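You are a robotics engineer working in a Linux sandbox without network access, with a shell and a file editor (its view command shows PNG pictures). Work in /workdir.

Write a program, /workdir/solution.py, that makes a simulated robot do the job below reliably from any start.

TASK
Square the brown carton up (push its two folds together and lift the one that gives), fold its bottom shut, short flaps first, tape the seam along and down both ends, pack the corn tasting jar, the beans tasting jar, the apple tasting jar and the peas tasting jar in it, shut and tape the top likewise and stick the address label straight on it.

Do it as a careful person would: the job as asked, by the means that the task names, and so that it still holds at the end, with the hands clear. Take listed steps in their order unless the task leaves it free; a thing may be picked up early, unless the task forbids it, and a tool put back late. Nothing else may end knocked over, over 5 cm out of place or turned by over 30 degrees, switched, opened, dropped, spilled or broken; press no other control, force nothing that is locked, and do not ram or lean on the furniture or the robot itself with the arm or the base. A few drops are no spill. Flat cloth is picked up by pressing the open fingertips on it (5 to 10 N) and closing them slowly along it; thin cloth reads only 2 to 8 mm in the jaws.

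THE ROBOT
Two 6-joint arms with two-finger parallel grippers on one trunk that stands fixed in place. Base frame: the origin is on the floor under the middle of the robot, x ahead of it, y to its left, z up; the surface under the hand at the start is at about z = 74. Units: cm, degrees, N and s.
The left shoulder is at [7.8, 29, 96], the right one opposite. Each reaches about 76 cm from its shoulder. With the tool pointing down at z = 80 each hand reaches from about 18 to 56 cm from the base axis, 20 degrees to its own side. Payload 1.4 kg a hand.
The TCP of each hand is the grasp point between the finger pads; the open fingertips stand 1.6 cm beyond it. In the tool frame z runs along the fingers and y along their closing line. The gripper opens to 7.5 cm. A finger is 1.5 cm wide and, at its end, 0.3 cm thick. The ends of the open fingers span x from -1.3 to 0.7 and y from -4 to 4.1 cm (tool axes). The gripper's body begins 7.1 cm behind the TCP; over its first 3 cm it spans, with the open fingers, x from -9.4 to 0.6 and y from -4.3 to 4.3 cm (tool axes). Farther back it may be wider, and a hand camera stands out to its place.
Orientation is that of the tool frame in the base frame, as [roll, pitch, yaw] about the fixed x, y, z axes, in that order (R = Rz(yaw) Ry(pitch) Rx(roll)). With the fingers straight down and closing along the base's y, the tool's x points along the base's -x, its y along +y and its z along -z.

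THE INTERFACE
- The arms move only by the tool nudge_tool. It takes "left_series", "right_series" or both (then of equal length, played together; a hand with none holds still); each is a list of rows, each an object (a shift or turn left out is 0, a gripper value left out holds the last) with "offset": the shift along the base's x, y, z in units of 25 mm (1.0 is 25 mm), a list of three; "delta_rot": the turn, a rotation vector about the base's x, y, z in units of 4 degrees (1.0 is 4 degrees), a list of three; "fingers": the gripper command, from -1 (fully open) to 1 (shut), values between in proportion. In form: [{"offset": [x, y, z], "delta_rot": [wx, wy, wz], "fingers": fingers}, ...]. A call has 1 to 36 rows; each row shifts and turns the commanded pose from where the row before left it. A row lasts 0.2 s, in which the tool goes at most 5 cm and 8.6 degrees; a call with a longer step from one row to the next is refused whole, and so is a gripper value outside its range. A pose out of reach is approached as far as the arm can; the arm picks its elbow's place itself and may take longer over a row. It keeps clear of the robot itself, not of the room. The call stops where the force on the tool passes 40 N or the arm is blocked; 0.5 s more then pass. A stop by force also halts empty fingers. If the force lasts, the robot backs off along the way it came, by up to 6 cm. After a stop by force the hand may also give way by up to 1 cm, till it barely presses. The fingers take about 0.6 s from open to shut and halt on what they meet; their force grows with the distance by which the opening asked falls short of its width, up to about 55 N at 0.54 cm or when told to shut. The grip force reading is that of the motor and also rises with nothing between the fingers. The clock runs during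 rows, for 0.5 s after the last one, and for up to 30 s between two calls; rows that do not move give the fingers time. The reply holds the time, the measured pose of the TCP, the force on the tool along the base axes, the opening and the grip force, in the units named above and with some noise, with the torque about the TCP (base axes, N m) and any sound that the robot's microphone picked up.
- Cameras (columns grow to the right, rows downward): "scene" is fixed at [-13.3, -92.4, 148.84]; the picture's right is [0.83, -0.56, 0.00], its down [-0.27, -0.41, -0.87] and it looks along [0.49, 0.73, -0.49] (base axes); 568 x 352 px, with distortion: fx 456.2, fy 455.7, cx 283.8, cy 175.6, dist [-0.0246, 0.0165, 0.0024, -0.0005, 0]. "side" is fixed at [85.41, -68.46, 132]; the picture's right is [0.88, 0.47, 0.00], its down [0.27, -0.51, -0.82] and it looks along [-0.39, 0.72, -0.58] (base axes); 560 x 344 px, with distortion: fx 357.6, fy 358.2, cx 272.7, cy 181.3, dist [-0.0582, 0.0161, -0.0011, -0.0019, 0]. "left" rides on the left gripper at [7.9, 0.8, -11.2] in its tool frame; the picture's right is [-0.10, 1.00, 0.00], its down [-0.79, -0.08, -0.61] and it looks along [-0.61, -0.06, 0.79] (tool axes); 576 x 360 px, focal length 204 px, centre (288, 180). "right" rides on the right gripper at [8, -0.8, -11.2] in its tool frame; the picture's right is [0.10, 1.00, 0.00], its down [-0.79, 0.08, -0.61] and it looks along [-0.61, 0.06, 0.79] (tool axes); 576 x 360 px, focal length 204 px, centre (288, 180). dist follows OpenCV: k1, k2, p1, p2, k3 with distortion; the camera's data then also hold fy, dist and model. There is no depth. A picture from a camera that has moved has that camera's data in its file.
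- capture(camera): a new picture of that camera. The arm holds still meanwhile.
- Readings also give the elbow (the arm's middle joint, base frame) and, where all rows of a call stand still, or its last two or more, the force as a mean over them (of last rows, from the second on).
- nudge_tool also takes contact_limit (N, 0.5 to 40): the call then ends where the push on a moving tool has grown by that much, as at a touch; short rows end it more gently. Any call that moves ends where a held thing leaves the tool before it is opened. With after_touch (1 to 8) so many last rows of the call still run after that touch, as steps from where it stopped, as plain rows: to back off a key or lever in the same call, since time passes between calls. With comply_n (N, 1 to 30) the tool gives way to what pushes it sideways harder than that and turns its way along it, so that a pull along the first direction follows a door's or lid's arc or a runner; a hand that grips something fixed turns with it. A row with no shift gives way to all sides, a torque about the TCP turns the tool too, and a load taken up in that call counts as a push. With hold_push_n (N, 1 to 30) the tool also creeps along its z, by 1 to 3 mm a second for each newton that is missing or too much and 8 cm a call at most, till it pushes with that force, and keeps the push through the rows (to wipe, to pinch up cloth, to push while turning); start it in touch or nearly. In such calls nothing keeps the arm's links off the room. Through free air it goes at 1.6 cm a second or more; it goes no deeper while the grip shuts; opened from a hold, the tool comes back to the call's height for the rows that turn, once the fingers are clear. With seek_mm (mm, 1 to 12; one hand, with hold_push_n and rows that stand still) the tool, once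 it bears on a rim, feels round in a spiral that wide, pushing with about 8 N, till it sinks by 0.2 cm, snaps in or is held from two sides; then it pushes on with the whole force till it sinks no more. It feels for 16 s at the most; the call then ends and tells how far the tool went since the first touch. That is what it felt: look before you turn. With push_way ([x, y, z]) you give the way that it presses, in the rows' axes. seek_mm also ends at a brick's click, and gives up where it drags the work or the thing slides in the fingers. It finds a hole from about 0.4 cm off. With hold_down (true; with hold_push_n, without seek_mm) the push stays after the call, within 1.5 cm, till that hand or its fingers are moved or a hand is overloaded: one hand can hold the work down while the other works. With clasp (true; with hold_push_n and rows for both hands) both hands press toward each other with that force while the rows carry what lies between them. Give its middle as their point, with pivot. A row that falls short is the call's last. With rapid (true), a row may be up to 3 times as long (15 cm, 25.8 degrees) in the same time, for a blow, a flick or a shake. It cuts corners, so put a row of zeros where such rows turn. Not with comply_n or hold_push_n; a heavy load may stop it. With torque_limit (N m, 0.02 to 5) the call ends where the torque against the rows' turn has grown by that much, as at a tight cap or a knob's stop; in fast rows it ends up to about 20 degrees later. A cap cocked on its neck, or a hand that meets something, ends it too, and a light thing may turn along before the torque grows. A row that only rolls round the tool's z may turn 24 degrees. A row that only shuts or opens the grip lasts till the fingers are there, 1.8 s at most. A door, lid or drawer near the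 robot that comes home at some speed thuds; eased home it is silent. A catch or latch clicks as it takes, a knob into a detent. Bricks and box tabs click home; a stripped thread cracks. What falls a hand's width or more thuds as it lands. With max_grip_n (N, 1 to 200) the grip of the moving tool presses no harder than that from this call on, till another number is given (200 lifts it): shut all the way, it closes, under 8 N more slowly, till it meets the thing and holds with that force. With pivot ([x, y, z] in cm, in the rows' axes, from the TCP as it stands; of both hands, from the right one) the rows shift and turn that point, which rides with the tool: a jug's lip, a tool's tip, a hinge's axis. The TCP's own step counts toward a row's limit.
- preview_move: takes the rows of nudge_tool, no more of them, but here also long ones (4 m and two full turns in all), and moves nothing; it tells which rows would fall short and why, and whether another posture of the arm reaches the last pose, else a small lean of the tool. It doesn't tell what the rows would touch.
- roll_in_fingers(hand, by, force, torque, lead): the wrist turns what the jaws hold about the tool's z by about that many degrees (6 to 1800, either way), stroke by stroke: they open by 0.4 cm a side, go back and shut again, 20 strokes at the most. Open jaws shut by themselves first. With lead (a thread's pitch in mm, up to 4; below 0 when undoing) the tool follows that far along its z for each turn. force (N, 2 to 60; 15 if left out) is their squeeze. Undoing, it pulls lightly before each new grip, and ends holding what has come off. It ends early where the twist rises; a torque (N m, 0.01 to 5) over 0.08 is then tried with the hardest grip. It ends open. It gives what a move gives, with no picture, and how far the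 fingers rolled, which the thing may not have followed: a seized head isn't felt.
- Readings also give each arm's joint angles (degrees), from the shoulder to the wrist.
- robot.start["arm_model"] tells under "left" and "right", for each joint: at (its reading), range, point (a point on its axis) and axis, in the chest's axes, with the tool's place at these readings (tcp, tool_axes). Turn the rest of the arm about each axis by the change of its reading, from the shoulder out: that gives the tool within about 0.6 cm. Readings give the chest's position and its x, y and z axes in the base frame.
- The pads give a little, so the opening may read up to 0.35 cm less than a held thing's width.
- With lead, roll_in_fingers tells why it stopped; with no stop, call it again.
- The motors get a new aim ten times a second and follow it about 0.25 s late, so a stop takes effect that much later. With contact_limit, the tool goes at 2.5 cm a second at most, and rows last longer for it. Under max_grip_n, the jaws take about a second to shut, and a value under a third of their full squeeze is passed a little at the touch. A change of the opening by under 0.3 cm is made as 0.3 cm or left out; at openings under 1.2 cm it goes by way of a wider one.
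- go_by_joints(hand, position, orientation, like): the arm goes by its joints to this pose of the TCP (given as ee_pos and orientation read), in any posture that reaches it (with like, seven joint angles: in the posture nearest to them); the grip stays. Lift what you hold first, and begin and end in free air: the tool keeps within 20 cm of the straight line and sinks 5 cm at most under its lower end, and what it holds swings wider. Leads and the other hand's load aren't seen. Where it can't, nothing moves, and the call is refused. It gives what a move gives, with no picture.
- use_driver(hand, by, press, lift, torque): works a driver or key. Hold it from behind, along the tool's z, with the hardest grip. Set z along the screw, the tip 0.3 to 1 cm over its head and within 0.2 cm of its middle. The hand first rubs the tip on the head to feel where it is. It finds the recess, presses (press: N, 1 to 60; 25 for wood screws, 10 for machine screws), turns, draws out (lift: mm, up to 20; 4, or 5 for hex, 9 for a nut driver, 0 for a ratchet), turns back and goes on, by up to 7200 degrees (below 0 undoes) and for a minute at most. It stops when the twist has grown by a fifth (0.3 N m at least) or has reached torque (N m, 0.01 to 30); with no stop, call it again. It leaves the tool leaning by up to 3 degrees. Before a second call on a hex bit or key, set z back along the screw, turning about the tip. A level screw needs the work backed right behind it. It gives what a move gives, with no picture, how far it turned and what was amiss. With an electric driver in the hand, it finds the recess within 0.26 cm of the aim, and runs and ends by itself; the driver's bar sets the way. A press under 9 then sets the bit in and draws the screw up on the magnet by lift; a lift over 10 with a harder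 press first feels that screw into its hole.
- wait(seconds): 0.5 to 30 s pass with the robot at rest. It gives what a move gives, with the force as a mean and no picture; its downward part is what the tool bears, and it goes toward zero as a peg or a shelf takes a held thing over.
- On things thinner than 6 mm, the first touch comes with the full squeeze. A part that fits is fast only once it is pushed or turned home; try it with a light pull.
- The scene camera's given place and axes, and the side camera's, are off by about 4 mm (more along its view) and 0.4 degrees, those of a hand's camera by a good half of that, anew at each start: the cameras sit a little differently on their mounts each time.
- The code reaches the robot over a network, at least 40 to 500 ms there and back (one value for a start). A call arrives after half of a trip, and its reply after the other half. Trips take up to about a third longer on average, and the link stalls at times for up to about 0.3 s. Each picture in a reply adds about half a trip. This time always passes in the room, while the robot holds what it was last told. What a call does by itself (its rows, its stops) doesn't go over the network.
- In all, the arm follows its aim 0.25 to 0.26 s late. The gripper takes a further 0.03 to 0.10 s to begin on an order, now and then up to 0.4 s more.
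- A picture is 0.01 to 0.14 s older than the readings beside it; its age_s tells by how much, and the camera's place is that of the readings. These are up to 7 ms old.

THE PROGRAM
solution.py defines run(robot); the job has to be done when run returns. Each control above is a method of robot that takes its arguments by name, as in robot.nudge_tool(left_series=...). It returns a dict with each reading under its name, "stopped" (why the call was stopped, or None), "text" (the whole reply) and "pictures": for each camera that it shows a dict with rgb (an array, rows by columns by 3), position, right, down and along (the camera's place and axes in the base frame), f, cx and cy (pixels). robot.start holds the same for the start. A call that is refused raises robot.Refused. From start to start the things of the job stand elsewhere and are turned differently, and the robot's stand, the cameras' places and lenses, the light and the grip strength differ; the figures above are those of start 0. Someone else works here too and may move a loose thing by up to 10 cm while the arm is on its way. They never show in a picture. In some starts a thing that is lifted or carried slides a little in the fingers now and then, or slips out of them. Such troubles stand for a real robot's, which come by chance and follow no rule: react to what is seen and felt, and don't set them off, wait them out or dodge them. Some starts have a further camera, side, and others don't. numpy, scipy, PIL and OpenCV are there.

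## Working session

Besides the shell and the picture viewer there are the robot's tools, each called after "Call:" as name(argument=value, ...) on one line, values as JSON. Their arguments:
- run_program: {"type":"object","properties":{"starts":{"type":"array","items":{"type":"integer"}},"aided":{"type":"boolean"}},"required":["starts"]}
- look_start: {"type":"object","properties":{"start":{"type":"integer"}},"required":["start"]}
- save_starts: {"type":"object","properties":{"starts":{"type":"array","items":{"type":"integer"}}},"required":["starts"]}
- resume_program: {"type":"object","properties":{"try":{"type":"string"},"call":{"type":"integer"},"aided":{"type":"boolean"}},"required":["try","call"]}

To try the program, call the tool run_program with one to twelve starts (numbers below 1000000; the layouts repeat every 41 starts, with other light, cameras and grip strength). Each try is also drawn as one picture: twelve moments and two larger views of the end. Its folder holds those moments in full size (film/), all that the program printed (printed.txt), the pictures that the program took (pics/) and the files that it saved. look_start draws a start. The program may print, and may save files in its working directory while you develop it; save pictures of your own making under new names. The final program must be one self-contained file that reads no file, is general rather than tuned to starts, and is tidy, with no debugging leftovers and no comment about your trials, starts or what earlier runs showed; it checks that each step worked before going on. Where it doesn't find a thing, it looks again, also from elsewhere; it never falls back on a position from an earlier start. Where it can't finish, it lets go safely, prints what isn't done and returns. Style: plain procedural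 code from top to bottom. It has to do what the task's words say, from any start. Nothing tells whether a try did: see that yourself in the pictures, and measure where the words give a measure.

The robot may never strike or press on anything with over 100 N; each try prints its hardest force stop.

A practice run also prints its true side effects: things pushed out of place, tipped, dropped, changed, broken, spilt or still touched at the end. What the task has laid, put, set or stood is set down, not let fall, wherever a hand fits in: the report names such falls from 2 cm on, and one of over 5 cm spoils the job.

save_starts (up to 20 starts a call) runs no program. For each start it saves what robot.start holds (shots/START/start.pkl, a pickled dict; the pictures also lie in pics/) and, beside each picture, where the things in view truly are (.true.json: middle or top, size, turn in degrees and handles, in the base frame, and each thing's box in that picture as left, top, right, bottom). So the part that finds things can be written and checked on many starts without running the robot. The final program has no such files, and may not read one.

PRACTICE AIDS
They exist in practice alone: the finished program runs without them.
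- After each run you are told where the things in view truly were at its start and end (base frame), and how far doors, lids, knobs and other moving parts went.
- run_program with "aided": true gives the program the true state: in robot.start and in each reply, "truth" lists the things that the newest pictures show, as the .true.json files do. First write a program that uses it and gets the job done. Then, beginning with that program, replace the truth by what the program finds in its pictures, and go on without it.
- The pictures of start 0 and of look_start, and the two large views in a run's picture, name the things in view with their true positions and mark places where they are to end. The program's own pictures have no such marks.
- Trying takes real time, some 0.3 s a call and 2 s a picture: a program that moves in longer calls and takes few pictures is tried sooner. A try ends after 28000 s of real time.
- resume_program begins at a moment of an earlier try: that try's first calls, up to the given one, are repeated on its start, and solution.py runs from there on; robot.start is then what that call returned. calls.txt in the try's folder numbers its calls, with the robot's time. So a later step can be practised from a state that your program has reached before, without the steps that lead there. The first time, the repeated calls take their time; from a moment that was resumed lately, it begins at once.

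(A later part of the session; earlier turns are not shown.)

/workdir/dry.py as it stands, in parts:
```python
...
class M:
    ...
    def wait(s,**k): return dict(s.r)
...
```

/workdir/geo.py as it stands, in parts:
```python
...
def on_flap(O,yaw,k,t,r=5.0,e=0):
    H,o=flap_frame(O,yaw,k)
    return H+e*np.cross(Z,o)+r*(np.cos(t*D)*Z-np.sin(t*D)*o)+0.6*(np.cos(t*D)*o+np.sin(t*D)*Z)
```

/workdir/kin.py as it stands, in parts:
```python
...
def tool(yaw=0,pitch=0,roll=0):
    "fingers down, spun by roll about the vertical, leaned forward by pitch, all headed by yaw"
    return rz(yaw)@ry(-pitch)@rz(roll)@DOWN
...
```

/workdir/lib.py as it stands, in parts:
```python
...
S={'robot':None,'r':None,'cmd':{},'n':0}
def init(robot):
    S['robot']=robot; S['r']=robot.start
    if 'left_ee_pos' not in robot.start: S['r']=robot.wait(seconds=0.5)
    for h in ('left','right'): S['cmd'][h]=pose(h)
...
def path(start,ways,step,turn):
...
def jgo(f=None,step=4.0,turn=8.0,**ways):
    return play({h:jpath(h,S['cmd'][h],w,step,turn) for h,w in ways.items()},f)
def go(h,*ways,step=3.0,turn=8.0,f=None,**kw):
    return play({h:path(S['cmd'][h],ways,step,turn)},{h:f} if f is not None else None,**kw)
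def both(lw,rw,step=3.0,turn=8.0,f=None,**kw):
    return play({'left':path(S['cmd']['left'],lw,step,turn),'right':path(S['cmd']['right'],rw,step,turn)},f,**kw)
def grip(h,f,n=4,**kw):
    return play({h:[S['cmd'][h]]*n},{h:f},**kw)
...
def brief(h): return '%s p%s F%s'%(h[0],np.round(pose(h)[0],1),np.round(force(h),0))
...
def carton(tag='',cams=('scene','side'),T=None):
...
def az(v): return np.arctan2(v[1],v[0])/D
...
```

```bash
cd /workdir && ls && cat kin.py && cat lib.py
```

```text
__pycache__
dry.py
geo.py
jac.py
k1.py
k2.py
kin.py
lg.py
lib.py
mont.py
pics
runs
shots
solution.py
start0
tmp
tr.py
up.py
vis.py
import numpy as np
from scipy.spatial.transform import Rotation as Rot
D=np.pi/180
def rx(a): return Rot.from_rotvec([a*D,0,0]).as_matrix()
def ry(a): return Rot.from_rotvec([0,a*D,0]).as_matrix()
def rz(a): return Rot.from_rotvec([0,0,a*D]).as_matrix()
DOWN=np.diag([-1.,1,-1])
def tool(yaw=0,pitch=0,roll=0):
    "fingers down, spun by roll about the vertical, leaned forward by pitch, all headed by yaw"
    return rz(yaw)@ry(-pitch)@rz(roll)@DOWN
def fk_model(m,q):
    T=np.array(m['tcp']); R=np.array(m['tool_axes']).T
    pts=[np.array(p,float) for p in m['point']]
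    for j in range(6,-1,-1):
        ax=np.array(m['axis'][j])
        if not ax.any(): continue
        M=Rot.from_rotvec(ax/np.linalg.norm(ax)*(q[j]-m['at'][j])*D).as_matrix()
        p=np.array(m['point'][j])
        T=p+M@(T-p); R=M@R
        for k in range(j+1,7): pts[k]=p+M@(pts[k]-p)
    return T+[0,0,96],R,[p+[0,0,96] for p in pts]
LIM=np.array([[-148,173],[-88,118],[2,175],[-88,88],[2,178],[-118,118]],float)
L1,L2,L3,L4,OFF=26.405,25.22,7.40,16.63,4.41
def ik(h,p,R):
    "joint angles (6) and margin to the limits in degrees; None if too far"
    s=1 if h=='right' else -1
    W=np.asarray(p)-L4*R[:,2]-OFF*R[:,0]
    d=W-np.array([6,-30*s,96])
    az=np.arctan2(d[1],d[0])
    u=np.array([np.cos(az),np.sin(az),0]); n=np.array([-u[1],u[0],0])
    z=R[:,2]
    zp=z-n*(z@n); zp/=np.linalg.norm(zp)
    P5=d-L3*zp
    r=P5@u-2.0; hh=P5[2]
    dist=np.hypot(r,hh)
    c=(dist**2-L1**2-L2**2)/(2*L1*L2)
    if c>1: return None,-(dist-L1-L2)*5-1
    bend=np.arccos(max(c,-1))
    a1=np.arctan2(r,hh)-np.arctan2(L2*np.sin(bend),L1+L2*np.cos(bend))
    q2=a1/D; q4=bend/D+13.75
    pit=np.arctan2(zp@u,zp[2])/D%360
    q5=pit-q2-q4
    lean=np.arcsin(np.clip(z@n,-1,1))/D
    x0=np.cross(n,zp); y0=np.cross(z,x0)
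    rol=np.arctan2(R[:,0]@y0,R[:,0]@x0)/D
    q=np.array([s*az/D,q2,q4,q5,90+s*lean*LS,s*rol])
    mg=min((q-LIM[:,0]).min(),(LIM[:,1]-q).min(),bend/D-8)
    return q,mg
LS=-1
def fk(h,q):
    "TCP, tool axes, and each joint's axis and a point on it"
    s=1 if h=='right' else -1
    A=rz(s*q[0]); n=A[:,1]
    p1=np.array([6,-30*s,96.]); p2=p1+2*A[:,0]
    p3=p2+L1*(A@ry(q[1]))[:,2]
    p4=p3+L2*(A@ry(q[1]+q[2]-13.75))[:,2]
    B=A@ry(q[1]+q[2]+q[3]); W=p4+L3*B[:,2]
    R=B@rx(s*(q[4]-90))@rz(s*q[5])
    p=W+L4*R[:,2]+OFF*R[:,0]
    return p,R,np.array([[0,0,s],n,n,n,s*B[:,0],s*R[:,2]]),np.array([p1,p2,p3,p4,W,W])
KQ=np.array([5,5,5,0.33,0.35,0.21])
def pressing(h,p,R,F,at=None):
    "the pose to command so that the tool stays at p,R while it pushes with F"
    q=ik(h,p,R)[0]
    if q is None: return p,R
    _,_,ax,pt=fk(h,q)
    at=p if at is None else at
    tau=np.einsum('ij,ij->i',ax,np.cross((at-pt)/100,F))
    return fk(h,q+tau/KQ)[:2]
if __name__=='__main__':
    import pickle
    d=pickle.load(open('shots/0/start.pkl','rb'))
    for h in ['left','right']:
        m=d['arm_model'][h]
        for q in [m['at'],[10,30,0,80,40,60,50],[-20,50,0,60,-20,130,-100]]:
            p,R,_=fk_model(m,q)
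            p2,R2=fk(h,np.delete(q,2))[:2]; print(h,q,np.round(ik(h,p,R)[0],1),np.round(p2-p,2),abs(R2-R).max())
import numpy as np, time, pickle, cv2
from kin import *
np.set_printoptions(precision=2,suppress=True,linewidth=160)
LOG=[]
S={'robot':None,'r':None,'cmd':{},'n':0}
def init(robot):
    S['robot']=robot; S['r']=robot.start
    if 'left_ee_pos' not in robot.start: S['r']=robot.wait(seconds=0.5)
    for h in ('left','right'): S['cmd'][h]=pose(h)
def pose(h,r=None):
    r=r or S['r']
    return np.array(r[h+'_ee_pos']), Rot.from_euler('xyz', r[h+'_orientation'], degrees=True).as_matrix()
def force(h): return np.array(S['r'][h+'_force'])
def path(start,ways,step,turn):
    out=[]; p0,R0=start
    for p,R in ways:
        p=p0 if p is None else np.asarray(p,float); R=R0 if R is None else R
        w=Rot.from_matrix(R@R0.T).as_rotvec()
        n=max(1,int(np.ceil(max(np.linalg.norm(p-p0)/step,np.linalg.norm(w)/D/turn)-1e-6)))
        for k in range(1,n+1): out.append((p0+(p-p0)*k/n,Rot.from_rotvec(w*k/n).as_matrix()@R0))
        p0,R0=p,R
    return out
def play(paths,fingers=None,**kw):
    "paths: hand -> list of poses, one a row"
    fingers=fingers or {}
    n=max(len(v) for v in paths.values())
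    for h,v in paths.items():
        m=[ik(h,p,R)[1] for p,R in v]
        if min(m)<-0.5:
            k=int(np.argmin(m)); raise RuntimeError('reach %s row %d/%d %s q %s'%(h,k,len(v),v[k][0],ik(h,*v[k])[0]))
    for a in range(0,n,36):
        args={}
        for h,v in paths.items():
            rows=[]; p0,R0=S['cmd'][h]
            for k in range(a,min(n,a+36)):
                p,R=v[min(k,len(v)-1)]
                row={'offset':((p-p0)/2.5).tolist(),'delta_rot':(Rot.from_matrix(R@R0.T).as_rotvec()/D/4).tolist()}
                if h in fingers: row['fingers']=float(fingers[h])
                rows.append(row); p0,R0=p,R
            args[h+'_series']=rows; S['cmd'][h]=(p0,R0)
        S['r']=S['robot'].nudge_tool(**args,**kw)
        LOG.append({'r':{k:v for k,v in S['r'].items() if k not in('pictures','text')},'cmd':dict(S['cmd']),'kw':kw}); pickle.dump(LOG,open('log.pkl','wb'))
        extra=[l for l in S['r']['text'].split('\n') if not l.startswith(('left_','right_','clock','chest','stopped')) and 'joints allow' not in l]
        if extra: print('  NOTE',S['r']['clock'],str(extra)[:200])
        if S['r']['stopped']:
            if 'as much as was asked' not in S['r']['stopped']: print('STOP',S['r']['clock'],S['r']['stopped'][:110])
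            for h in paths: S['cmd'][h]=pose(h)
            break
    return S['r']
def jpath(h,start,ways,step=4.0,turn=8.0):
    out=[]; q0=ik(h,*start)[0]; p0,R0=start
    for p,R in ways:
        p=p0 if p is None else np.asarray(p,float); R=R0 if R is None else R
        q,m=ik(h,p,R)
        if m<0: raise RuntimeError('jreach %s %s %s'%(h,p,q))
        P=[fk(h,q0+(q-q0)*t)[:2] for t in np.linspace(0,1,21)]
        d=max(max(np.linalg.norm(a[0]-b[0])/step,Rot.from_matrix(a[1]@b[1].T).magnitude()/D/turn) for a,b in zip(P,P[1:]))*20
        n=max(1,int(np.ceil(d)))
        out+=[fk(h,q0+(q-q0)*k/n)[:2] for k in range(1,n+1)]
        q0,p0,R0=q,p,R
    return out
def jgo(f=None,step=4.0,turn=8.0,**ways):
    return play({h:jpath(h,S['cmd'][h],w,step,turn) for h,w in ways.items()},f)
def go(h,*ways,step=3.0,turn=8.0,f=None,**kw):
    return play({h:path(S['cmd'][h],ways,step,turn)},{h:f} if f is not None else None,**kw)
def both(lw,rw,step=3.0,turn=8.0,f=None,**kw):
    return play({'left':path(S['cmd']['left'],lw,step,turn),'right':path(S['cmd']['right'],rw,step,turn)},f,**kw)
def grip(h,f,n=4,**kw):
    return play({h:[S['cmd'][h]]*n},{h:f},**kw)
def cap(c):
    r=S['robot'].capture(camera=c); S['truth']={t['name'].replace('brown carton ',''):t for t in r.get('truth',[])}
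    SEEN.update(S['truth']); pickle.dump(SEEN,open('truth.pkl','wb'))
    return r['pictures'][c]
def truth():
    return {t['name'].replace('brown carton ',''):t for t in S['r'].get('truth',[])}
def show(tag,h):
    p,R=pose(h); c,Rc=S['cmd'][h]
    print(tag,h,'t',S['r']['clock'],'p',p,'err',p-c,Rot.from_matrix(R@Rc.T).as_rotvec()/D,'F',force(h),'w',S['r'][h+'_grip_width'],S['r'][h+'_grip_force'])
SEEN={}
def upd():
    for t in S['r'].get('truth',[]): SEEN[t['name'].replace('brown carton ','')]=t
def cstate(tag='',cam=None):
    if cam: cap(cam); T=S['truth']
    else: T=truth()
    s=' '.join(''.join(w[0] for w in n.split())+'=%d'%t['now'] for n,t in sorted(T.items()) if 'now' in t)
    c=T.get('brown carton'); i=T.get('inside')
    print(tag,s,'| C',c and (c['centre'],c['yaw'],c['tilt']),'in',i and (i['top'],i['yaw']))
    return T
def touch(h,d,n=5,step=0.4):
    p,R=S['cmd'][h]
    r=go(h,(p+np.array(d),R),step=step,contact_limit=n)
    return r['stopped']
def rel(h,d,**kw):
    return go(h,(S['cmd'][h][0]+np.array(d,float),None),**kw)
def brief(h): return '%s p%s F%s'%(h[0],np.round(pose(h)[0],1),np.round(force(h),0))
Z=np.array([0,0,1.])
def ang():
    T=truth(); return ([T[n]['now'] if n!='back wall' else round(180-T[n]['now'],1) for n in ('left wall','right wall','back wall') if n in T]+[None])[0]
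CS={'shear':90.}
def carton(tag='',cams=('scene','side'),T=None):
    "true middle O and axes (a: left to right wall, b: front to back wall, c: bottom to top) of the squared carton"
    if T is None:
        T={}
        for c in cams: cap(c); T.update(S['truth'])
    for n in ('left wall','right wall','back wall'):
        if n in T: CS['shear']=T[n]['now'] if n!='back wall' else 180-T[n]['now']
    k=np.cos(CS['shear']*D)*6.8; s=np.sin(CS['shear']*D)
    W={'front':(-k,-6.9*s,4.55),'back':(k,6.9*s,4.55),'left':(-9.7,0,4.2),'right':(9.7,0,4.2)}
    A=[];B=[]
    for w,(a,b,h) in W.items():
        n='brown carton' if w=='front' else w+' wall'
        if n in T: A.append([a,0,b]); B.append(T[n]['centre'])
        for e,sg in (('top',1),('bottom',-1)):
            n='%s %s flap'%(w,e)
            if n in T: A.append([a,sg*h,b]); B.append(T[n]['pivot'])
    A=np.array(A);B=np.array(B)
    M=Rot.align_vectors(B-B.mean(0),A-A.mean(0))[0].as_matrix(); O=B.mean(0)-M@A.mean(0)
    fl=lambda e:' '.join(w[0]+'%d'%round(T['%s %s flap'%(w,e)]['now']) for w in ('left','right','front','back') if '%s %s flap'%(w,e) in T)
    print(tag,'O',O.round(1),'a',M[:,0].round(2),'c',M[:,1].round(2),'sh %.0f'%CS['shear'],'B:',fl('bottom'),'T:',fl('top'))
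    CS.update(O=O,a=M[:,0],c=M[:,1],b=M[:,2],T=T)
    return O,M[:,0],M[:,2],M[:,1]
def az(v): return np.arctan2(v[1],v[0])/D
def dirn(a): return rz(a)[:,0]
```

```bash
cd /workdir && cat geo.py && cat dry.py && cat k2.py && cat solution.py && ls runs
```

```text
import numpy as np
from scipy.spatial.transform import Rotation as Rot
from kin import D,rx,ry,rz,DOWN,tool,LIM,L1,L2,L3,L4,OFF,KQ
Z=np.array([0,0,1.])
SIDE={'left':-1,'right':1}
def dot(a,b): return (a*b).sum(-1)
def posture(h,p,R):
    "joint angles, margin to the limits, and shoulder, elbow, forearm end and wrist; works on stacks of poses"
    s=SIDE[h]; p=np.asarray(p,float)
    x,z=R[...,0],R[...,2]
    W=p-L4*z-OFF*x
    base=np.array([6,-30*s,96.]); d=W-base
    az=np.arctan2(d[...,1],d[...,0])
    u=np.stack([np.cos(az),np.sin(az),0*az],-1); n=np.cross(Z,u)
    zn=dot(z,n); zp=z-n*zn[...,None]; zp/=np.linalg.norm(zp,axis=-1,keepdims=True)+1e-9
    P5=W-L3*zp
    r=dot(P5-base,u)-2; hh=P5[...,2]-96; dist=np.hypot(r,hh)
    bend=np.arccos(np.clip((dist**2-L1**2-L2**2)/(2*L1*L2),-1,1))
    a1=np.arctan2(r,hh)-np.arctan2(L2*np.sin(bend),L1+L2*np.cos(bend))
    q2=a1/D; q4=bend/D+13.75
    pit=np.arctan2(dot(zp,u),zp[...,2])/D%360
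    x0=np.cross(n,zp); y0=np.cross(z,x0)
    q=np.stack([s*az/D,q2,q4,pit-q2-q4,90-s*np.arcsin(np.clip(zn,-1,1))/D,s*np.arctan2(dot(x,y0),dot(x,x0))/D],-1)
    m=np.minimum(np.minimum(q-LIM[:,0],LIM[:,1]-q).min(-1),(L1+L2-0.25-dist)*8)
    sh=base+2*u; el=sh+L1*(np.sin(a1)[...,None]*u+np.cos(a1)[...,None]*Z)
    return q,m,(sh,el,P5,W-6*x0)
def hand_balls(h,w):
    "centres in the tool frame and radii of balls that fill the hand; the first four are the fingertips"
    B=[]
    for x,y,z,r in [(-0.3,0.2,0.9,0.7),(-0.6,0.3,-0.5,1.0),(-0.2,0.6,-2.2,0.8),(-3.4,0.6,-2.2,1.1),(-0.3,1.0,-4.2,1.1),(-2.8,1.0,-4.2,1.2),(-5.4,1.0,-4.2,1.2),(-0.6,1.3,-6.2,1.3),(-4.4,1.3,-6.2,1.3),(-7.6,1.3,-6.2,1.3)]:
        B+=[(x,s*(w/2+y),z,r) for s in (1,-1)]
    B+=[(x,y,-8.6,1.6) for x in (-0.9,-4.4,-7.9) for y in (-3,0,3)]
    B+=[(-4.4,0,-12.5,3.3),(-4.4,0,-16.6,3.8),(2,0,-11.2,0.9),(5,0,-11.2,0.9),(7.9,-0.8*SIDE[h],-11.2,1.7)]
    B=np.array(B); return B[:,:3],B[:,3]
def balls(h,p,R,w=0):
    q,m,(sh,el,P5,W)=posture(h,p,R)
    c,r=hand_balls(h,w)
    C=np.asarray(p)[...,None,:]+np.einsum('...ij,nj->...ni',R,c)
    arm=np.stack([W]+[P5+(el-P5)*t for t in (0,0.25,0.5,0.75,1)],-2)
    upper=np.stack([sh+(el-sh)*t for t in (-0.2,0,0.2,0.4,0.6)],-2)
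    own=(np.linalg.norm(C[...,:,None,:]-upper[...,None,:,:],axis=-1)-r[:,None]-4.0).min((-1,-2))
    return np.concatenate([C,arm],-2),np.r_[r,[3.8]*6],m,own
def box(c,half,A=np.eye(3)): return np.asarray(c,float),np.asarray(half,float),A
def gap(C,r,boxes):
    g=np.full(C.shape[:-1],99.)
    for c,half,A in boxes:
        e=np.abs((C-c)@A)-half
        g=np.minimum(g,np.linalg.norm(np.maximum(e,0),axis=-1)+np.minimum(e.max(-1),0)-r)
    return g

BODY=[box([4,0,82],[11,43,5]),box([-4,0,115],[3.5,3.5,30])]
TABLE=[box([60,0,64],[60,120,10])]
def dirn(a): return np.array([np.cos(a*D),np.sin(a*D),0])
def flap_frame(O,yaw,k):
    "hinge middle and outward direction of upper flap k (0 far, 1 left, 2 near, 3 right)"
    o=dirn(yaw+90*k)
    return O+o*(6.9 if k%2 else 9.7)+Z*(4.55 if k%2 else 4.2),o
def carton_boxes(O,yaw,angles):
    B=[]
    for k in range(4):
        H,o=flap_frame(O,yaw,k); e=np.cross(Z,o); half=9.7 if k%2 else 6.9
        B.append(box([*H[:2],(H[2]+74)/2],[0.2,half,(H[2]-74)/2],np.c_[o,e,Z]))
        if angles[k] is not None:
            f=np.cos(angles[k]*D)*Z-np.sin(angles[k]*D)*o
            B.append(box(H+3.4*f,[0.2,half-0.2,3.4],np.c_[np.cross(e,f),e,f]))
    return B
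def attitudes(azs,leans,rolls):
    K=[(a,l,r) for l in leans for a in (azs if l else azs[:1]) for r in rolls]
    return np.array([tool(*k) for k in K]),K
def rate(h,tips,scenes,Rs,w=0,skip=4,reach=1.3):
    "for each attitude: its worst clearance in cm (joint margins count 5 degrees a cm), and its balls"
    R=np.broadcast_to(Rs[:,None],(len(Rs),len(tips),3,3)) if Rs.ndim==3 else Rs
    C,r,m,own=balls(h,np.asarray(tips)-reach*R[...,2],R,w)
    g=np.stack([gap(C[:,k,skip:],r[skip:],s+BODY).min(-1) for k,s in enumerate(scenes)],1)
    return np.minimum(np.minimum(g,own),m/5).min(1),C,r
def pair(L,Rr,n=40):
    (sl,Cl,rl),(sr,Cr,rr)=L,Rr
    best=(-99,0,0)
    for i in np.argsort(-sl)[:n]:
        for j in np.argsort(-sr)[:n]:
            s=min(sl[i],sr[j])
            if s+0.1*(sl[i]+sr[j])<=best[0]: break
            d=(np.linalg.norm(Cl[i][:,:,None]-Cr[j][:,None],axis=-1)-rl[:,None]-rr).min()
            best=max(best,(min(s,d/1.5)+0.1*(sl[i]+sr[j]),i,j))
    return best
def on_flap(O,yaw,k,t,r=5.0,e=0):
    H,o=flap_frame(O,yaw,k)
    return H+e*np.cross(Z,o)+r*(np.cos(t*D)*Z-np.sin(t*D)*o)+0.6*(np.cos(t*D)*o+np.sin(t*D)*Z)
# dry.py RUN CALL : run solution.py on a kinematic mock from that moment
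import sys,os,glob,pickle,runpy,numpy as np
from scipy.spatial.transform import Rotation as Rot
run=glob.glob('/workdir/runs/%s_*'%sys.argv[1])[0]; call=int(sys.argv[2])
t=0 if call==0 else float([l.split()[1] for l in open(run+'/calls.txt') if l.split()[0]==str(call)][0])
st=pickle.load(open('/workdir/shots/%d/start.pkl'%(int(run.split('start')[1])%41),'rb'))
r={k:v for k,v in st.items() if k!='pictures'}
if os.path.exists(run+'/log.pkl'):
    for e in pickle.load(open(run+'/log.pkl','rb')):
        if e['r']['clock']<=t+0.06: r=e['r']
T=pickle.load(open(run+'/truth.pkl','rb')) if os.path.exists(run+'/truth.pkl') else {}
if not T:
    sys.path.insert(0,'/workdir'); from tr import truth; os.chdir('/workdir'); T=truth(int(run.split('start')[1])%41)
class M:
    class Refused(Exception): pass
    def __init__(s): s.r=dict(r,text='',stopped=None,truth=list(T.values())); s.start=dict(s.r); s.n=0
    def nudge_tool(s,**k):
        for h in('left','right'):
            for row in k.get(h+'_series',[]):
                o=np.array(row['offset'])*2.5; w=np.array(row['delta_rot'])*4
                assert np.linalg.norm(o)<5.01 and np.linalg.norm(w)<8.61,(o,w)
                s.r[h+'_ee_pos']=np.array(s.r[h+'_ee_pos'])+o
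                s.r[h+'_orientation']=(Rot.from_rotvec(w,degrees=True)*Rot.from_euler('xyz',s.r[h+'_orientation'],degrees=True)).as_euler('xyz',degrees=True)
        return dict(s.r)
    def wait(s,**k): return dict(s.r)
    def capture(s,camera): return {'pictures':{camera:st['pictures'].get(camera)},'truth':list(T.values())}
os.chdir('/workdir/tmp')
import io,contextlib
with contextlib.redirect_stdout(io.StringIO()) if len(sys.argv)<4 else contextlib.nullcontext():
    try: runpy.run_path('/workdir/solution.py')['run'](M()); err=None
    except Exception as e:
        import traceback; err=[f for f in traceback.extract_tb(e.__traceback__) if 'solution' in f.filename][-1].lineno,repr(e)
print('dry:',err or 'ok')
from kin import *
Z=np.array([0,0,1.])
def gunpose(roller,phi,lam,beta,u=-6,w=-0.8):
    t=np.array([np.cos(phi*D),np.sin(phi*D),0])
    g1=-(Z*np.cos(lam*D)+t*np.sin(lam*D)); g2=-(t*np.cos(lam*D)-Z*np.sin(lam*D)); g3=np.cross(g1,g2)
    z=-g3*np.sin(beta*D)+g1*np.cos(beta*D); y=g2
    return roller-(14.2-u)*g1+3.2*g2+w*g3,np.c_[np.cross(y,z),y,z]
def rng(a):
    return '%3d..%3d'%(a[0],a[-1]) if a else '   --   '
if __name__=='__main__':
  for top in (83.7,90.5):
    for beta in (60,75,90):
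        print('top',top,'beta',beta)
        for phi in range(120,241,15):
            t=np.array([np.cos(phi*D),np.sin(phi*D),0]); s=''
            for c in [(36,-8),(44,-12),(50,-18)]:
                c3=np.array([*c,top])
                f=lambda u,dz,lam: ik('right',*gunpose(c3+t*u+Z*dz,phi,lam,beta))[1]>2
                a=[l for l in range(-30,91,5) if f(-10.9,-4,l) and f(-10,1.2,l)]
                b=[l for l in range(-30,91,5) if f(10.9,-4,l) and f(10,1.2,l)]
                s+=' | %s %s'%(rng(a),rng(b))
            print('  phi',phi,s)
import sys; sys.path.insert(0,'/workdir')
from lib import *
def run(robot):
    init(robot)
    R=tool(0,0,90)
    go('right',([42,-6,97],R),step=1.5); O,a,b,c=carton('moved')
    go('right',([42,-6,93.9],R),step=0.6); O,a,b,c=carton('down')
    grip('right',0,4); carton('open'); go('right',([42,-6,100],tool(0,15,90))); O,a,b,c=carton('free')
    sg={'left':-1,'right':1}
    R={h:tool(az(-sg[h]*a),20,90*sg[h]*-1) for h in sg}
    def P(h,t,r=5.0):
        o=a*sg[h]; H=O+9.7*o-4.2*c
        return (H+r*(np.cos(t*D)*Z-np.sin(t*D)*o)+0.45*(np.cos(t*D)*o+np.sin(t*D)*Z)-1.3*R[h][:,2],R[h])
    jgo(**{h:[(P(h,-25)[0]+5*Z,R[h]),P(h,-25)] for h in sg},f={'left':1,'right':1})
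    def arc(t0,t1,r=5.0): both(*[[P(h,t,r) for t in np.arange(t0+5,t1+1,5.)] for h in sg],step=1); print(brief('left'),brief('right'),end=' '); carton('t%d'%t1)
    for t0,t1 in ((-25,20),(20,55),(55,90)): arc(t0,t1)
    both(*[[P(h,t) for t in np.arange(85,19,-5.)] for h in sg],step=1); carton('rel90')
    for t0,t1 in ((20,110),(110,135),(135,150)): arc(t0,t1,4.5)
    both(*[[P(h,t,4.5) for t in np.arange(145,39,-5.)] for h in sg],step=1); carton('rel')
    S['r']=robot.wait(seconds=20); carton('later')
003_start0
004_start0
005_start13
006_start13
007_start13
008_start13
009_start13
010_start13
011_start13
012_start13
013_start13
014_start13
015_start13
016_start13
017_start13
018_start13
019_start13
020_start13
021_start13
022_start13
023_start13
024_start13
025_start13
026_start13
```

View /workdir/start0/pics/000_scene.png

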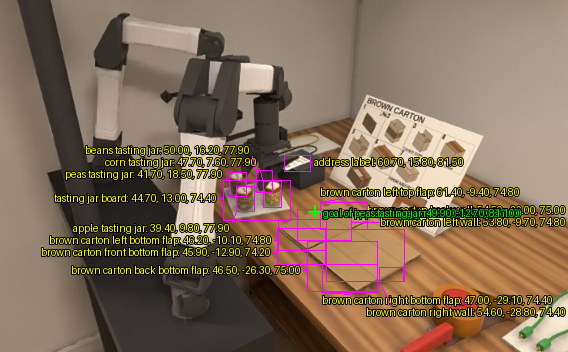

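```bash
cd /workdir && cat runs/025_start13/solution.py; cat runs/025_start13/printed.txt | tail -20; cat runs/026_start13/solution.py; tail -20 runs/026_start13/printed.txt; cat runs/015_start13/solution.py
```

```text
import sys; sys.path.insert(0,'/workdir')
from lib import *
def run(robot):
    init(robot)
    go('left',(pose('left')[0]+np.array([-3,1,1]),None),(pose('left')[0]+np.array([-3,3,16]),None))
    jgo(left=[([30,24,97],tool())],f={'left':-1})
    O,a,b,c=carton('start'); yaw=az(c)
    piv=O+6.8*b-4.55*c+a*1.2; out=-c
    R=tool(yaw,55,90)
    g=piv+out*2.5+1.2*Z
    jgo(right=[([26,-20,98],tool(yaw,30,90)),(g+out*6.5+2.5*Z,R)],f={'right':-1}); go('right',(g,R),step=1.5); carton('around'); grip('right',1,6,max_grip_n=20); show('pinch','right'); carton('pinched')
    for a,dz,dx in ((40,4,2),(20,6,5),(0,8,8)):
        go('right',(g+dz*Z+c*dx,tool(yaw,a,90)),step=1,turn=4); print(brief('right'),end=''); carton('a%d'%a)
    go('right',([41,-15,96],tool(10)),step=2,turn=6); carton('yawed')
    touch('right',[0,0,-6],2.5); show('down','right'); carton('down')
start O [34.6 -7.7 81. ] a [-0.05 -1.   -0.  ] c [ 1.   -0.05 -0.  ] sh 80 B: l0 r0 b0 T: r0 b0
around O [34.6 -7.7 81. ] a [-0.05 -1.   -0.  ] c [ 1.   -0.05  0.  ] sh 80 B: l0 r0 f0 b0 T: l1 r0 b0
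pinch right t 60.1 p [28.03 -8.93 90.07] err [ 0.54 -0.39  1.05] [-0.89 -2.95 -1.02] F [-0.7  0.7  2.3] w 0.35 18.6
pinched O [35.4 -7.9 81.3] a [-0.06 -1.   -0.  ] c [ 1.   -0.06 -0.07] sh 78 B: l0 r0 f0 b-24 T: l1 r0 b0
r p[30.  -8.8 93.7] F[ 0. -1.  1.]a40 O [35.  -7.2 83.3] a [-0.06 -1.   -0.  ] c [ 0.95 -0.06 -0.3 ] sh 75 B: l0 r0 f0 b-27 T: r0 b0
r p[33.2 -9.  95.7] F[ 0. -1.  1.]a20 O [35.9 -7.1 84.5] a [-0.08 -1.   -0.  ] c [ 0.89 -0.07 -0.45] sh 73 B: l0 r0 f0 b-37 T: r0 b0
r p[35.6 -9.  97.1] F[-2. -1. -3.]a0 O [31.  -5.8 87.3] a [-0.07 -1.   -0.  ] c [ 0.3  -0.02 -0.95] sh 69 B: l0 r0 f0 b-16 T: r0 b0
yawed O [41.4 -9.4 86.7] a [-0.98 -0.18  0.  ] c [ 0.04 -0.23 -0.97] sh 80 B: l0 r0 f0 b-13 T: r0 b0
down right t 70.6 p [ 40.48 -15.15  96.15] err [0. 0. 0.] [0. 0. 0.] F [-0.8 -0.1 -0.8] w 0.3 16.9
down O [41.4 -9.4 86.7] a [-0.99 -0.17 -0.  ] c [ 0.04 -0.23 -0.97] sh 79 B: l0 r0 f0 b-13 T: r0 b0
import sys; sys.path.insert(0,'/workdir')
from lib import *
def run(robot):
    init(robot)
    go('right',([39,-16,96.5],rz(10)@rx(14)@DOWN),step=1,turn=4); O,a,b,c=carton('lean')
    rel('right',[0,0,85.35-O[2]],step=0.5); O,a,b,c=carton('down')
    p=S['cmd']['right'][0]; hinge=O+6.9*b-4.55*c; hinge+=a*((p-hinge)@a)
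    M=Rot.from_rotvec(-a*30*D).as_matrix()
    go('right',(hinge+M@(p-hinge),M@S['cmd']['right'][1]),step=1,turn=4); O,a,b,c=carton('out'); print(brief('right'))
    R=tool(az(a)+90,20); tip=1.6*R[:,2]
    H=O+9.7*a-4.2*c-0.8*b
    P=lambda t,r=5.2:(H+r*(np.cos(t*D)*Z-np.sin(t*D)*a)+0.5*(np.cos(t*D)*a+np.sin(t*D)*Z)-tip,R)
    jgo(left=[(P(-25)[0]+np.array([0,8,5]),R),P(-25)],f={'left':1})
    for t0,t1 in ((-25,30),(30,60),(60,90)):
        go('left',*[P(t) for t in np.arange(t0+5,t1+1,5.)],step=1); print(brief('left'),end=' '); carton('t%d'%t1)
    go('left',(P(90)[0]+5*Z-2*a,R)); carton('rel90')
    go('left',P(50,6))
    for t0,t1 in ((50,115),(115,135),(135,155)):
        go('left',*[P(t) for t in np.arange(t0+5,t1+1,5.)],step=1); print(brief('left'),end=' '); carton('t%d'%t1)
    go('left',(P(155)[0]-5*a,R),(P(155)[0]-5*a+9*Z,R)); carton('rel')
    S['r']=robot.wait(seconds=20); carton('later')
down O [40.3 -8.5 85.7] a [-0.99 -0.14 -0.01] c [ 0.01 -0.03 -1.  ] sh 78 B: l0 r0 f0 b-15 T: r0 b0
out O [40.6 -7.1 89.2] a [-0.99 -0.13 -0.03] c [-0.03  0.41 -0.91] sh 78 B: l0 r0 f0 b-19 T: r0 b0
r p[ 39.7 -17.6  93. ] F[ 0. -0. -0.]
l p[33.  -8.4 99.7] F[-3.  4. -2.] t30 O [42.1 -7.4 88.7] a [-0.99 -0.12 -0.02] c [-0.02  0.36 -0.93] sh 66 B: l0 r1 f0 b-21 T: r0 b0
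l p[35.  -8.2 98.1] F[-2.  1. -1.] t60 O [43.5 -8.  88.1] a [-0.99 -0.12 -0.03] c [-0.01  0.31 -0.95] sh 54 B: l0 r3 f0 b-24 T: r0 b0
l p[35.8 -8.  95.5] F[ 1. -2.  2.] t90 O [44.5 -8.7 87.8] a [-0.99 -0.12 -0.03] c [-0.01  0.31 -0.95] sh 44 B: l0 r4 f0 b-24 T: r0 b0
Traceback (most recent call last):
  File "solution.py", line 16, in run
    go('left',(P(90)[0]+5*Z-2*a,R)); carton('rel90')
    ~~^^^^^^^^^^^^^^^^^^^^^^^^^^^^^
  File "/workdir/lib.py", line 65, in go
    return play({h:path(S['cmd'][h],ways,step,turn)},{h:f} if f is not None else None,**kw)
  File "/workdir/lib.py", line 30, in play
    k=int(np.argmin(m)); raise RuntimeError('reach %s row %d/%d %s q %s'%(h,k,len(v),v[k][0],ik(h,*v[k])[0]))
                         ^^^^^^^^^^^^^^^^^^^^^^^^^^^^^^^^^^^^^^^^^^^^^^^^^^^^^^^^^^^^^^^^^^^^^^^^^^^^^^^^^^^^
RuntimeError: reach left row 1/2 [ 38.02  -7.86 100.33] q None
import sys; sys.path.insert(0,'/workdir')
from lib import *
def run(robot):
    init(robot)
    z={}
    cap('scene'); T=S['truth']
    i=T['inside']; a=i['yaw']*D; yaw=i['yaw']
    ex=np.array([np.cos(a),np.sin(a),0]); ey=np.array([-ex[1],ex[0],0])
    C=np.array([*i['top'][:2],74])+4*ey
    P={'left':C-9.5*ex,'right':C+23*ex}; sg={'left':1,'right':-1}
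    R={'left':tool(yaw,25,90),'right':tool(yaw+180,25,-90)}
    tip={h:1.6*R[h][:,2] for h in R}
    both(*[[(P[h]-sg[h]*2*ex+6*Z-tip[h],R[h]),(P[h]-sg[h]*2*ex+1.2*Z-tip[h],R[h])] for h in P],f={'left':1,'right':1})
    for h in P:
        touch(h,[0,0,-3],4); z[h]=pose(h)[0][2]
    base={h:np.array([*(P[h]-sg[h]*0.35*ex-tip[h])[:2],z[h]+dz]) for h,dz in (('left',0.1),('right',0.7))}
    both(*[[(base[h]-sg[h]*ex,R[h]),(base[h],R[h])] for h in P],step=0.5)
    def at(t):
        F=np.interp(t,[2,10,30,60],[22,20,10,6])
        d=(19+13.5*np.cos(t*D))*ex+13.5*np.sin(t*D)*Z; d/=np.linalg.norm(d)
        RL=tool(yaw,np.interp(t,[60,130],[25,55]),90)
        pl=base['left']+tip['left']-1.6*RL[:,2]
        pr=base['right']+13.5*((np.cos(t*D)-1)*ex+(np.sin(t*D)-np.sin(2*D))*Z)
        return pressing('left',pl+ex*0.036*F,RL,(d@ex)*ex*F),pressing('right',pr-d*0.036*F,R['right'],-d*F)
    def arc(ts):
        W=[at(t) for t in ts]
        return both([w[0] for w in W],[w[1] for w in W],step=0.8,turn=2)
    arc([2])
    for a0,a1 in [(2,10),(10,30),(30,60),(60,90),(90,110),(110,130)]:
        r=arc(np.arange(a0+2,a1+1,2.)); print(brief('left'),brief('right'),end=' '); cstate('a%d'%a1,'scene')
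    rel('right',ex*6+Z*5,step=1); rel('right',ex*14+2*Z,step=1); cstate('released','scene')
    S['r']=robot.wait(seconds=10); cstate('later','scene')
    S['r']=robot.wait(seconds=30); cstate('later','scene')
```

View /workdir/runs/025_start13/film.png

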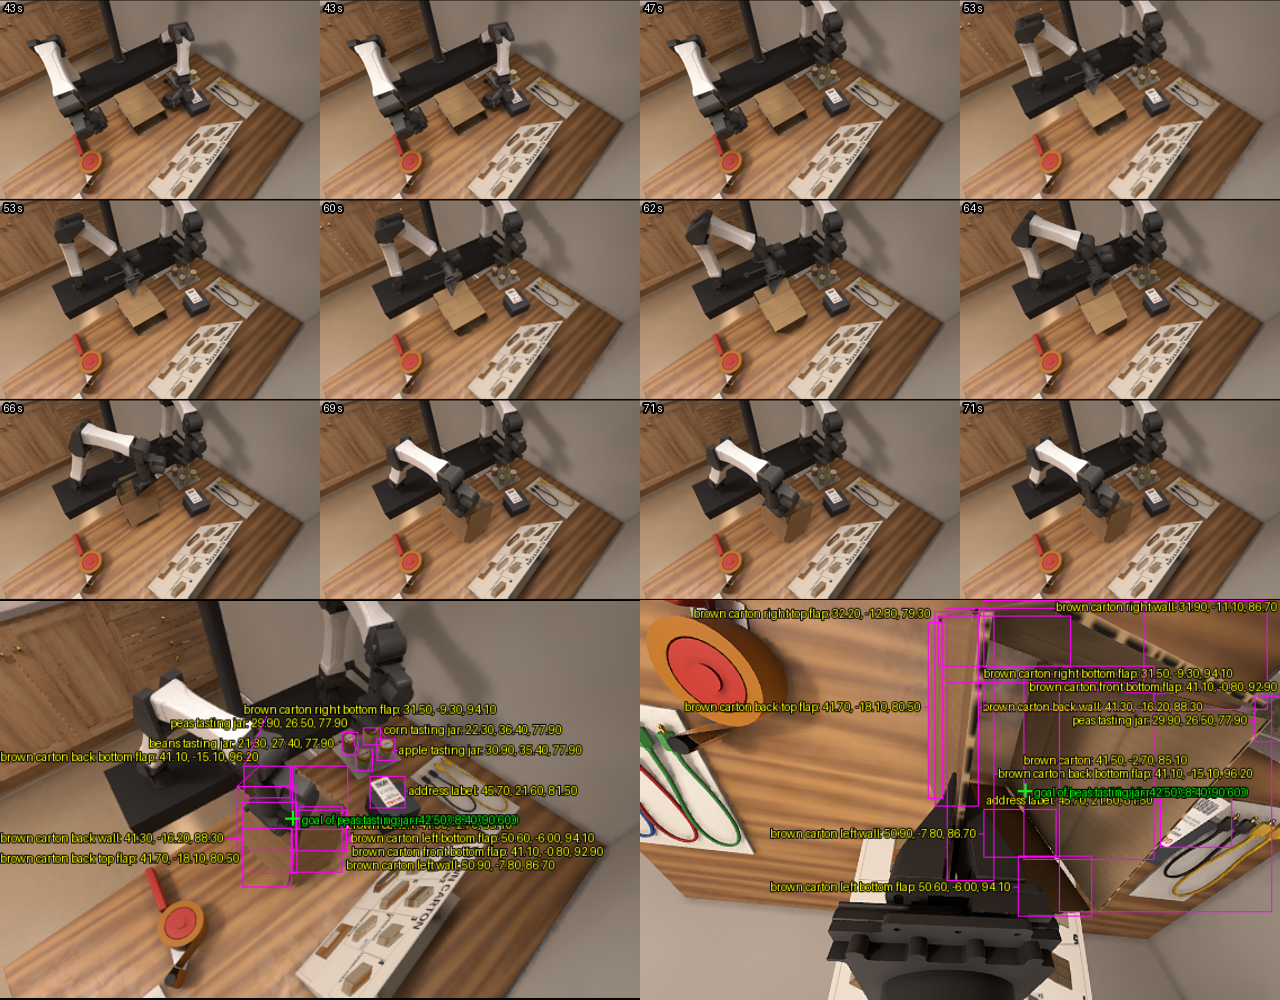

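```bash
cd /workdir && cat > solution.py <<'EOF'
import sys; sys.path.insert(0,'/workdir')
from lib import *
import geo
def run(robot):
    init(robot)
    R=tool(6)
    go('right',([45,-14,96],R),step=1.5); O,a,b,c=carton('moved')
    go('right',([45.3,-17.5,93.9],R),step=0.5); O,a,b,c=carton('down')
    grip('right',0.3,4); go('right',([45.3,-17.5,96],R),([42,-19,100],tool(6,25)),([40,-30,100],tool(30,30))); O,a,b,c=carton('free')
    yaw=az(-a); O=np.array([O[0],O[1],85.35])
    if O[1]>0 or abs(yaw)>30: O=np.array([45,-10.5,85.35]); yaw=6
    K={'left':2,'right':0}
    def RR(h,t):
        u=np.clip((t-90)/45,0,1)
        return tool(-30-30*u,40,-90+60*u) if h=='left' else tool(45,30,30*u)
    def P(h,t,r=5.0):
        R=RR(h,t); return geo.on_flap(O,yaw,K[h],t,r)-1.3*R[:,2],R
    jgo(left=[(P('left',-25)[0]+np.array([-1,10,3]),RR('left',0))],right=[(P('right',-25)[0]+np.array([1,-10,1]),RR('right',0))],f={'left':1,'right':1})
    both([P('left',-25)],[P('right',-25)],step=1.5); carton('at')
    def arc(t0,t1,r=5.0): both(*[[P(h,t,r) for t in np.arange(t0+5,t1+1,5.)] for h in K],step=1); print(brief('left'),brief('right'),end=' '); carton('t%d'%t1)
    for t0,t1 in ((-25,20),(20,55),(55,90)): arc(t0,t1)
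    both(*[[P(h,t) for t in np.arange(85,19,-5.)] for h in K],step=1); carton('rel90')
    for t0,t1 in ((20,110),(110,135)): arc(t0,t1,4.5)
    both(*[[P(h,t,4.5) for t in np.arange(130,39,-5.)] for h in K],step=1); carton('rel')
    S['r']=robot.wait(seconds=20); carton('later')
EOF
python dry.py 025 49
```

```text
dry: (7, "RuntimeError('reach right row 3/4 [ 45. -14.  96.] q [20.78 49.81 37.84 92.34 90.   14.78]')")
```

```bash
cd /workdir && sed -i "s/go('right',(\[45,-14,96\],R),step=1.5)/go('right',([41.5,-14,96],R),step=1.5)/; s/(\[45.3,-17.5,93.9\],R),step=0.5/([42,-17.5,94.4],R),([43.5,-18,93.9],R),step=0.5/; s/(\[45.3,-17.5,96\],R),(\[42,-19,100\],tool(6,25))/([42,-18,96],tool(6,5)),([42,-19,100],tool(6,25))/" solution.py && python dry.py 025 49
```

```text
dry: ok
```

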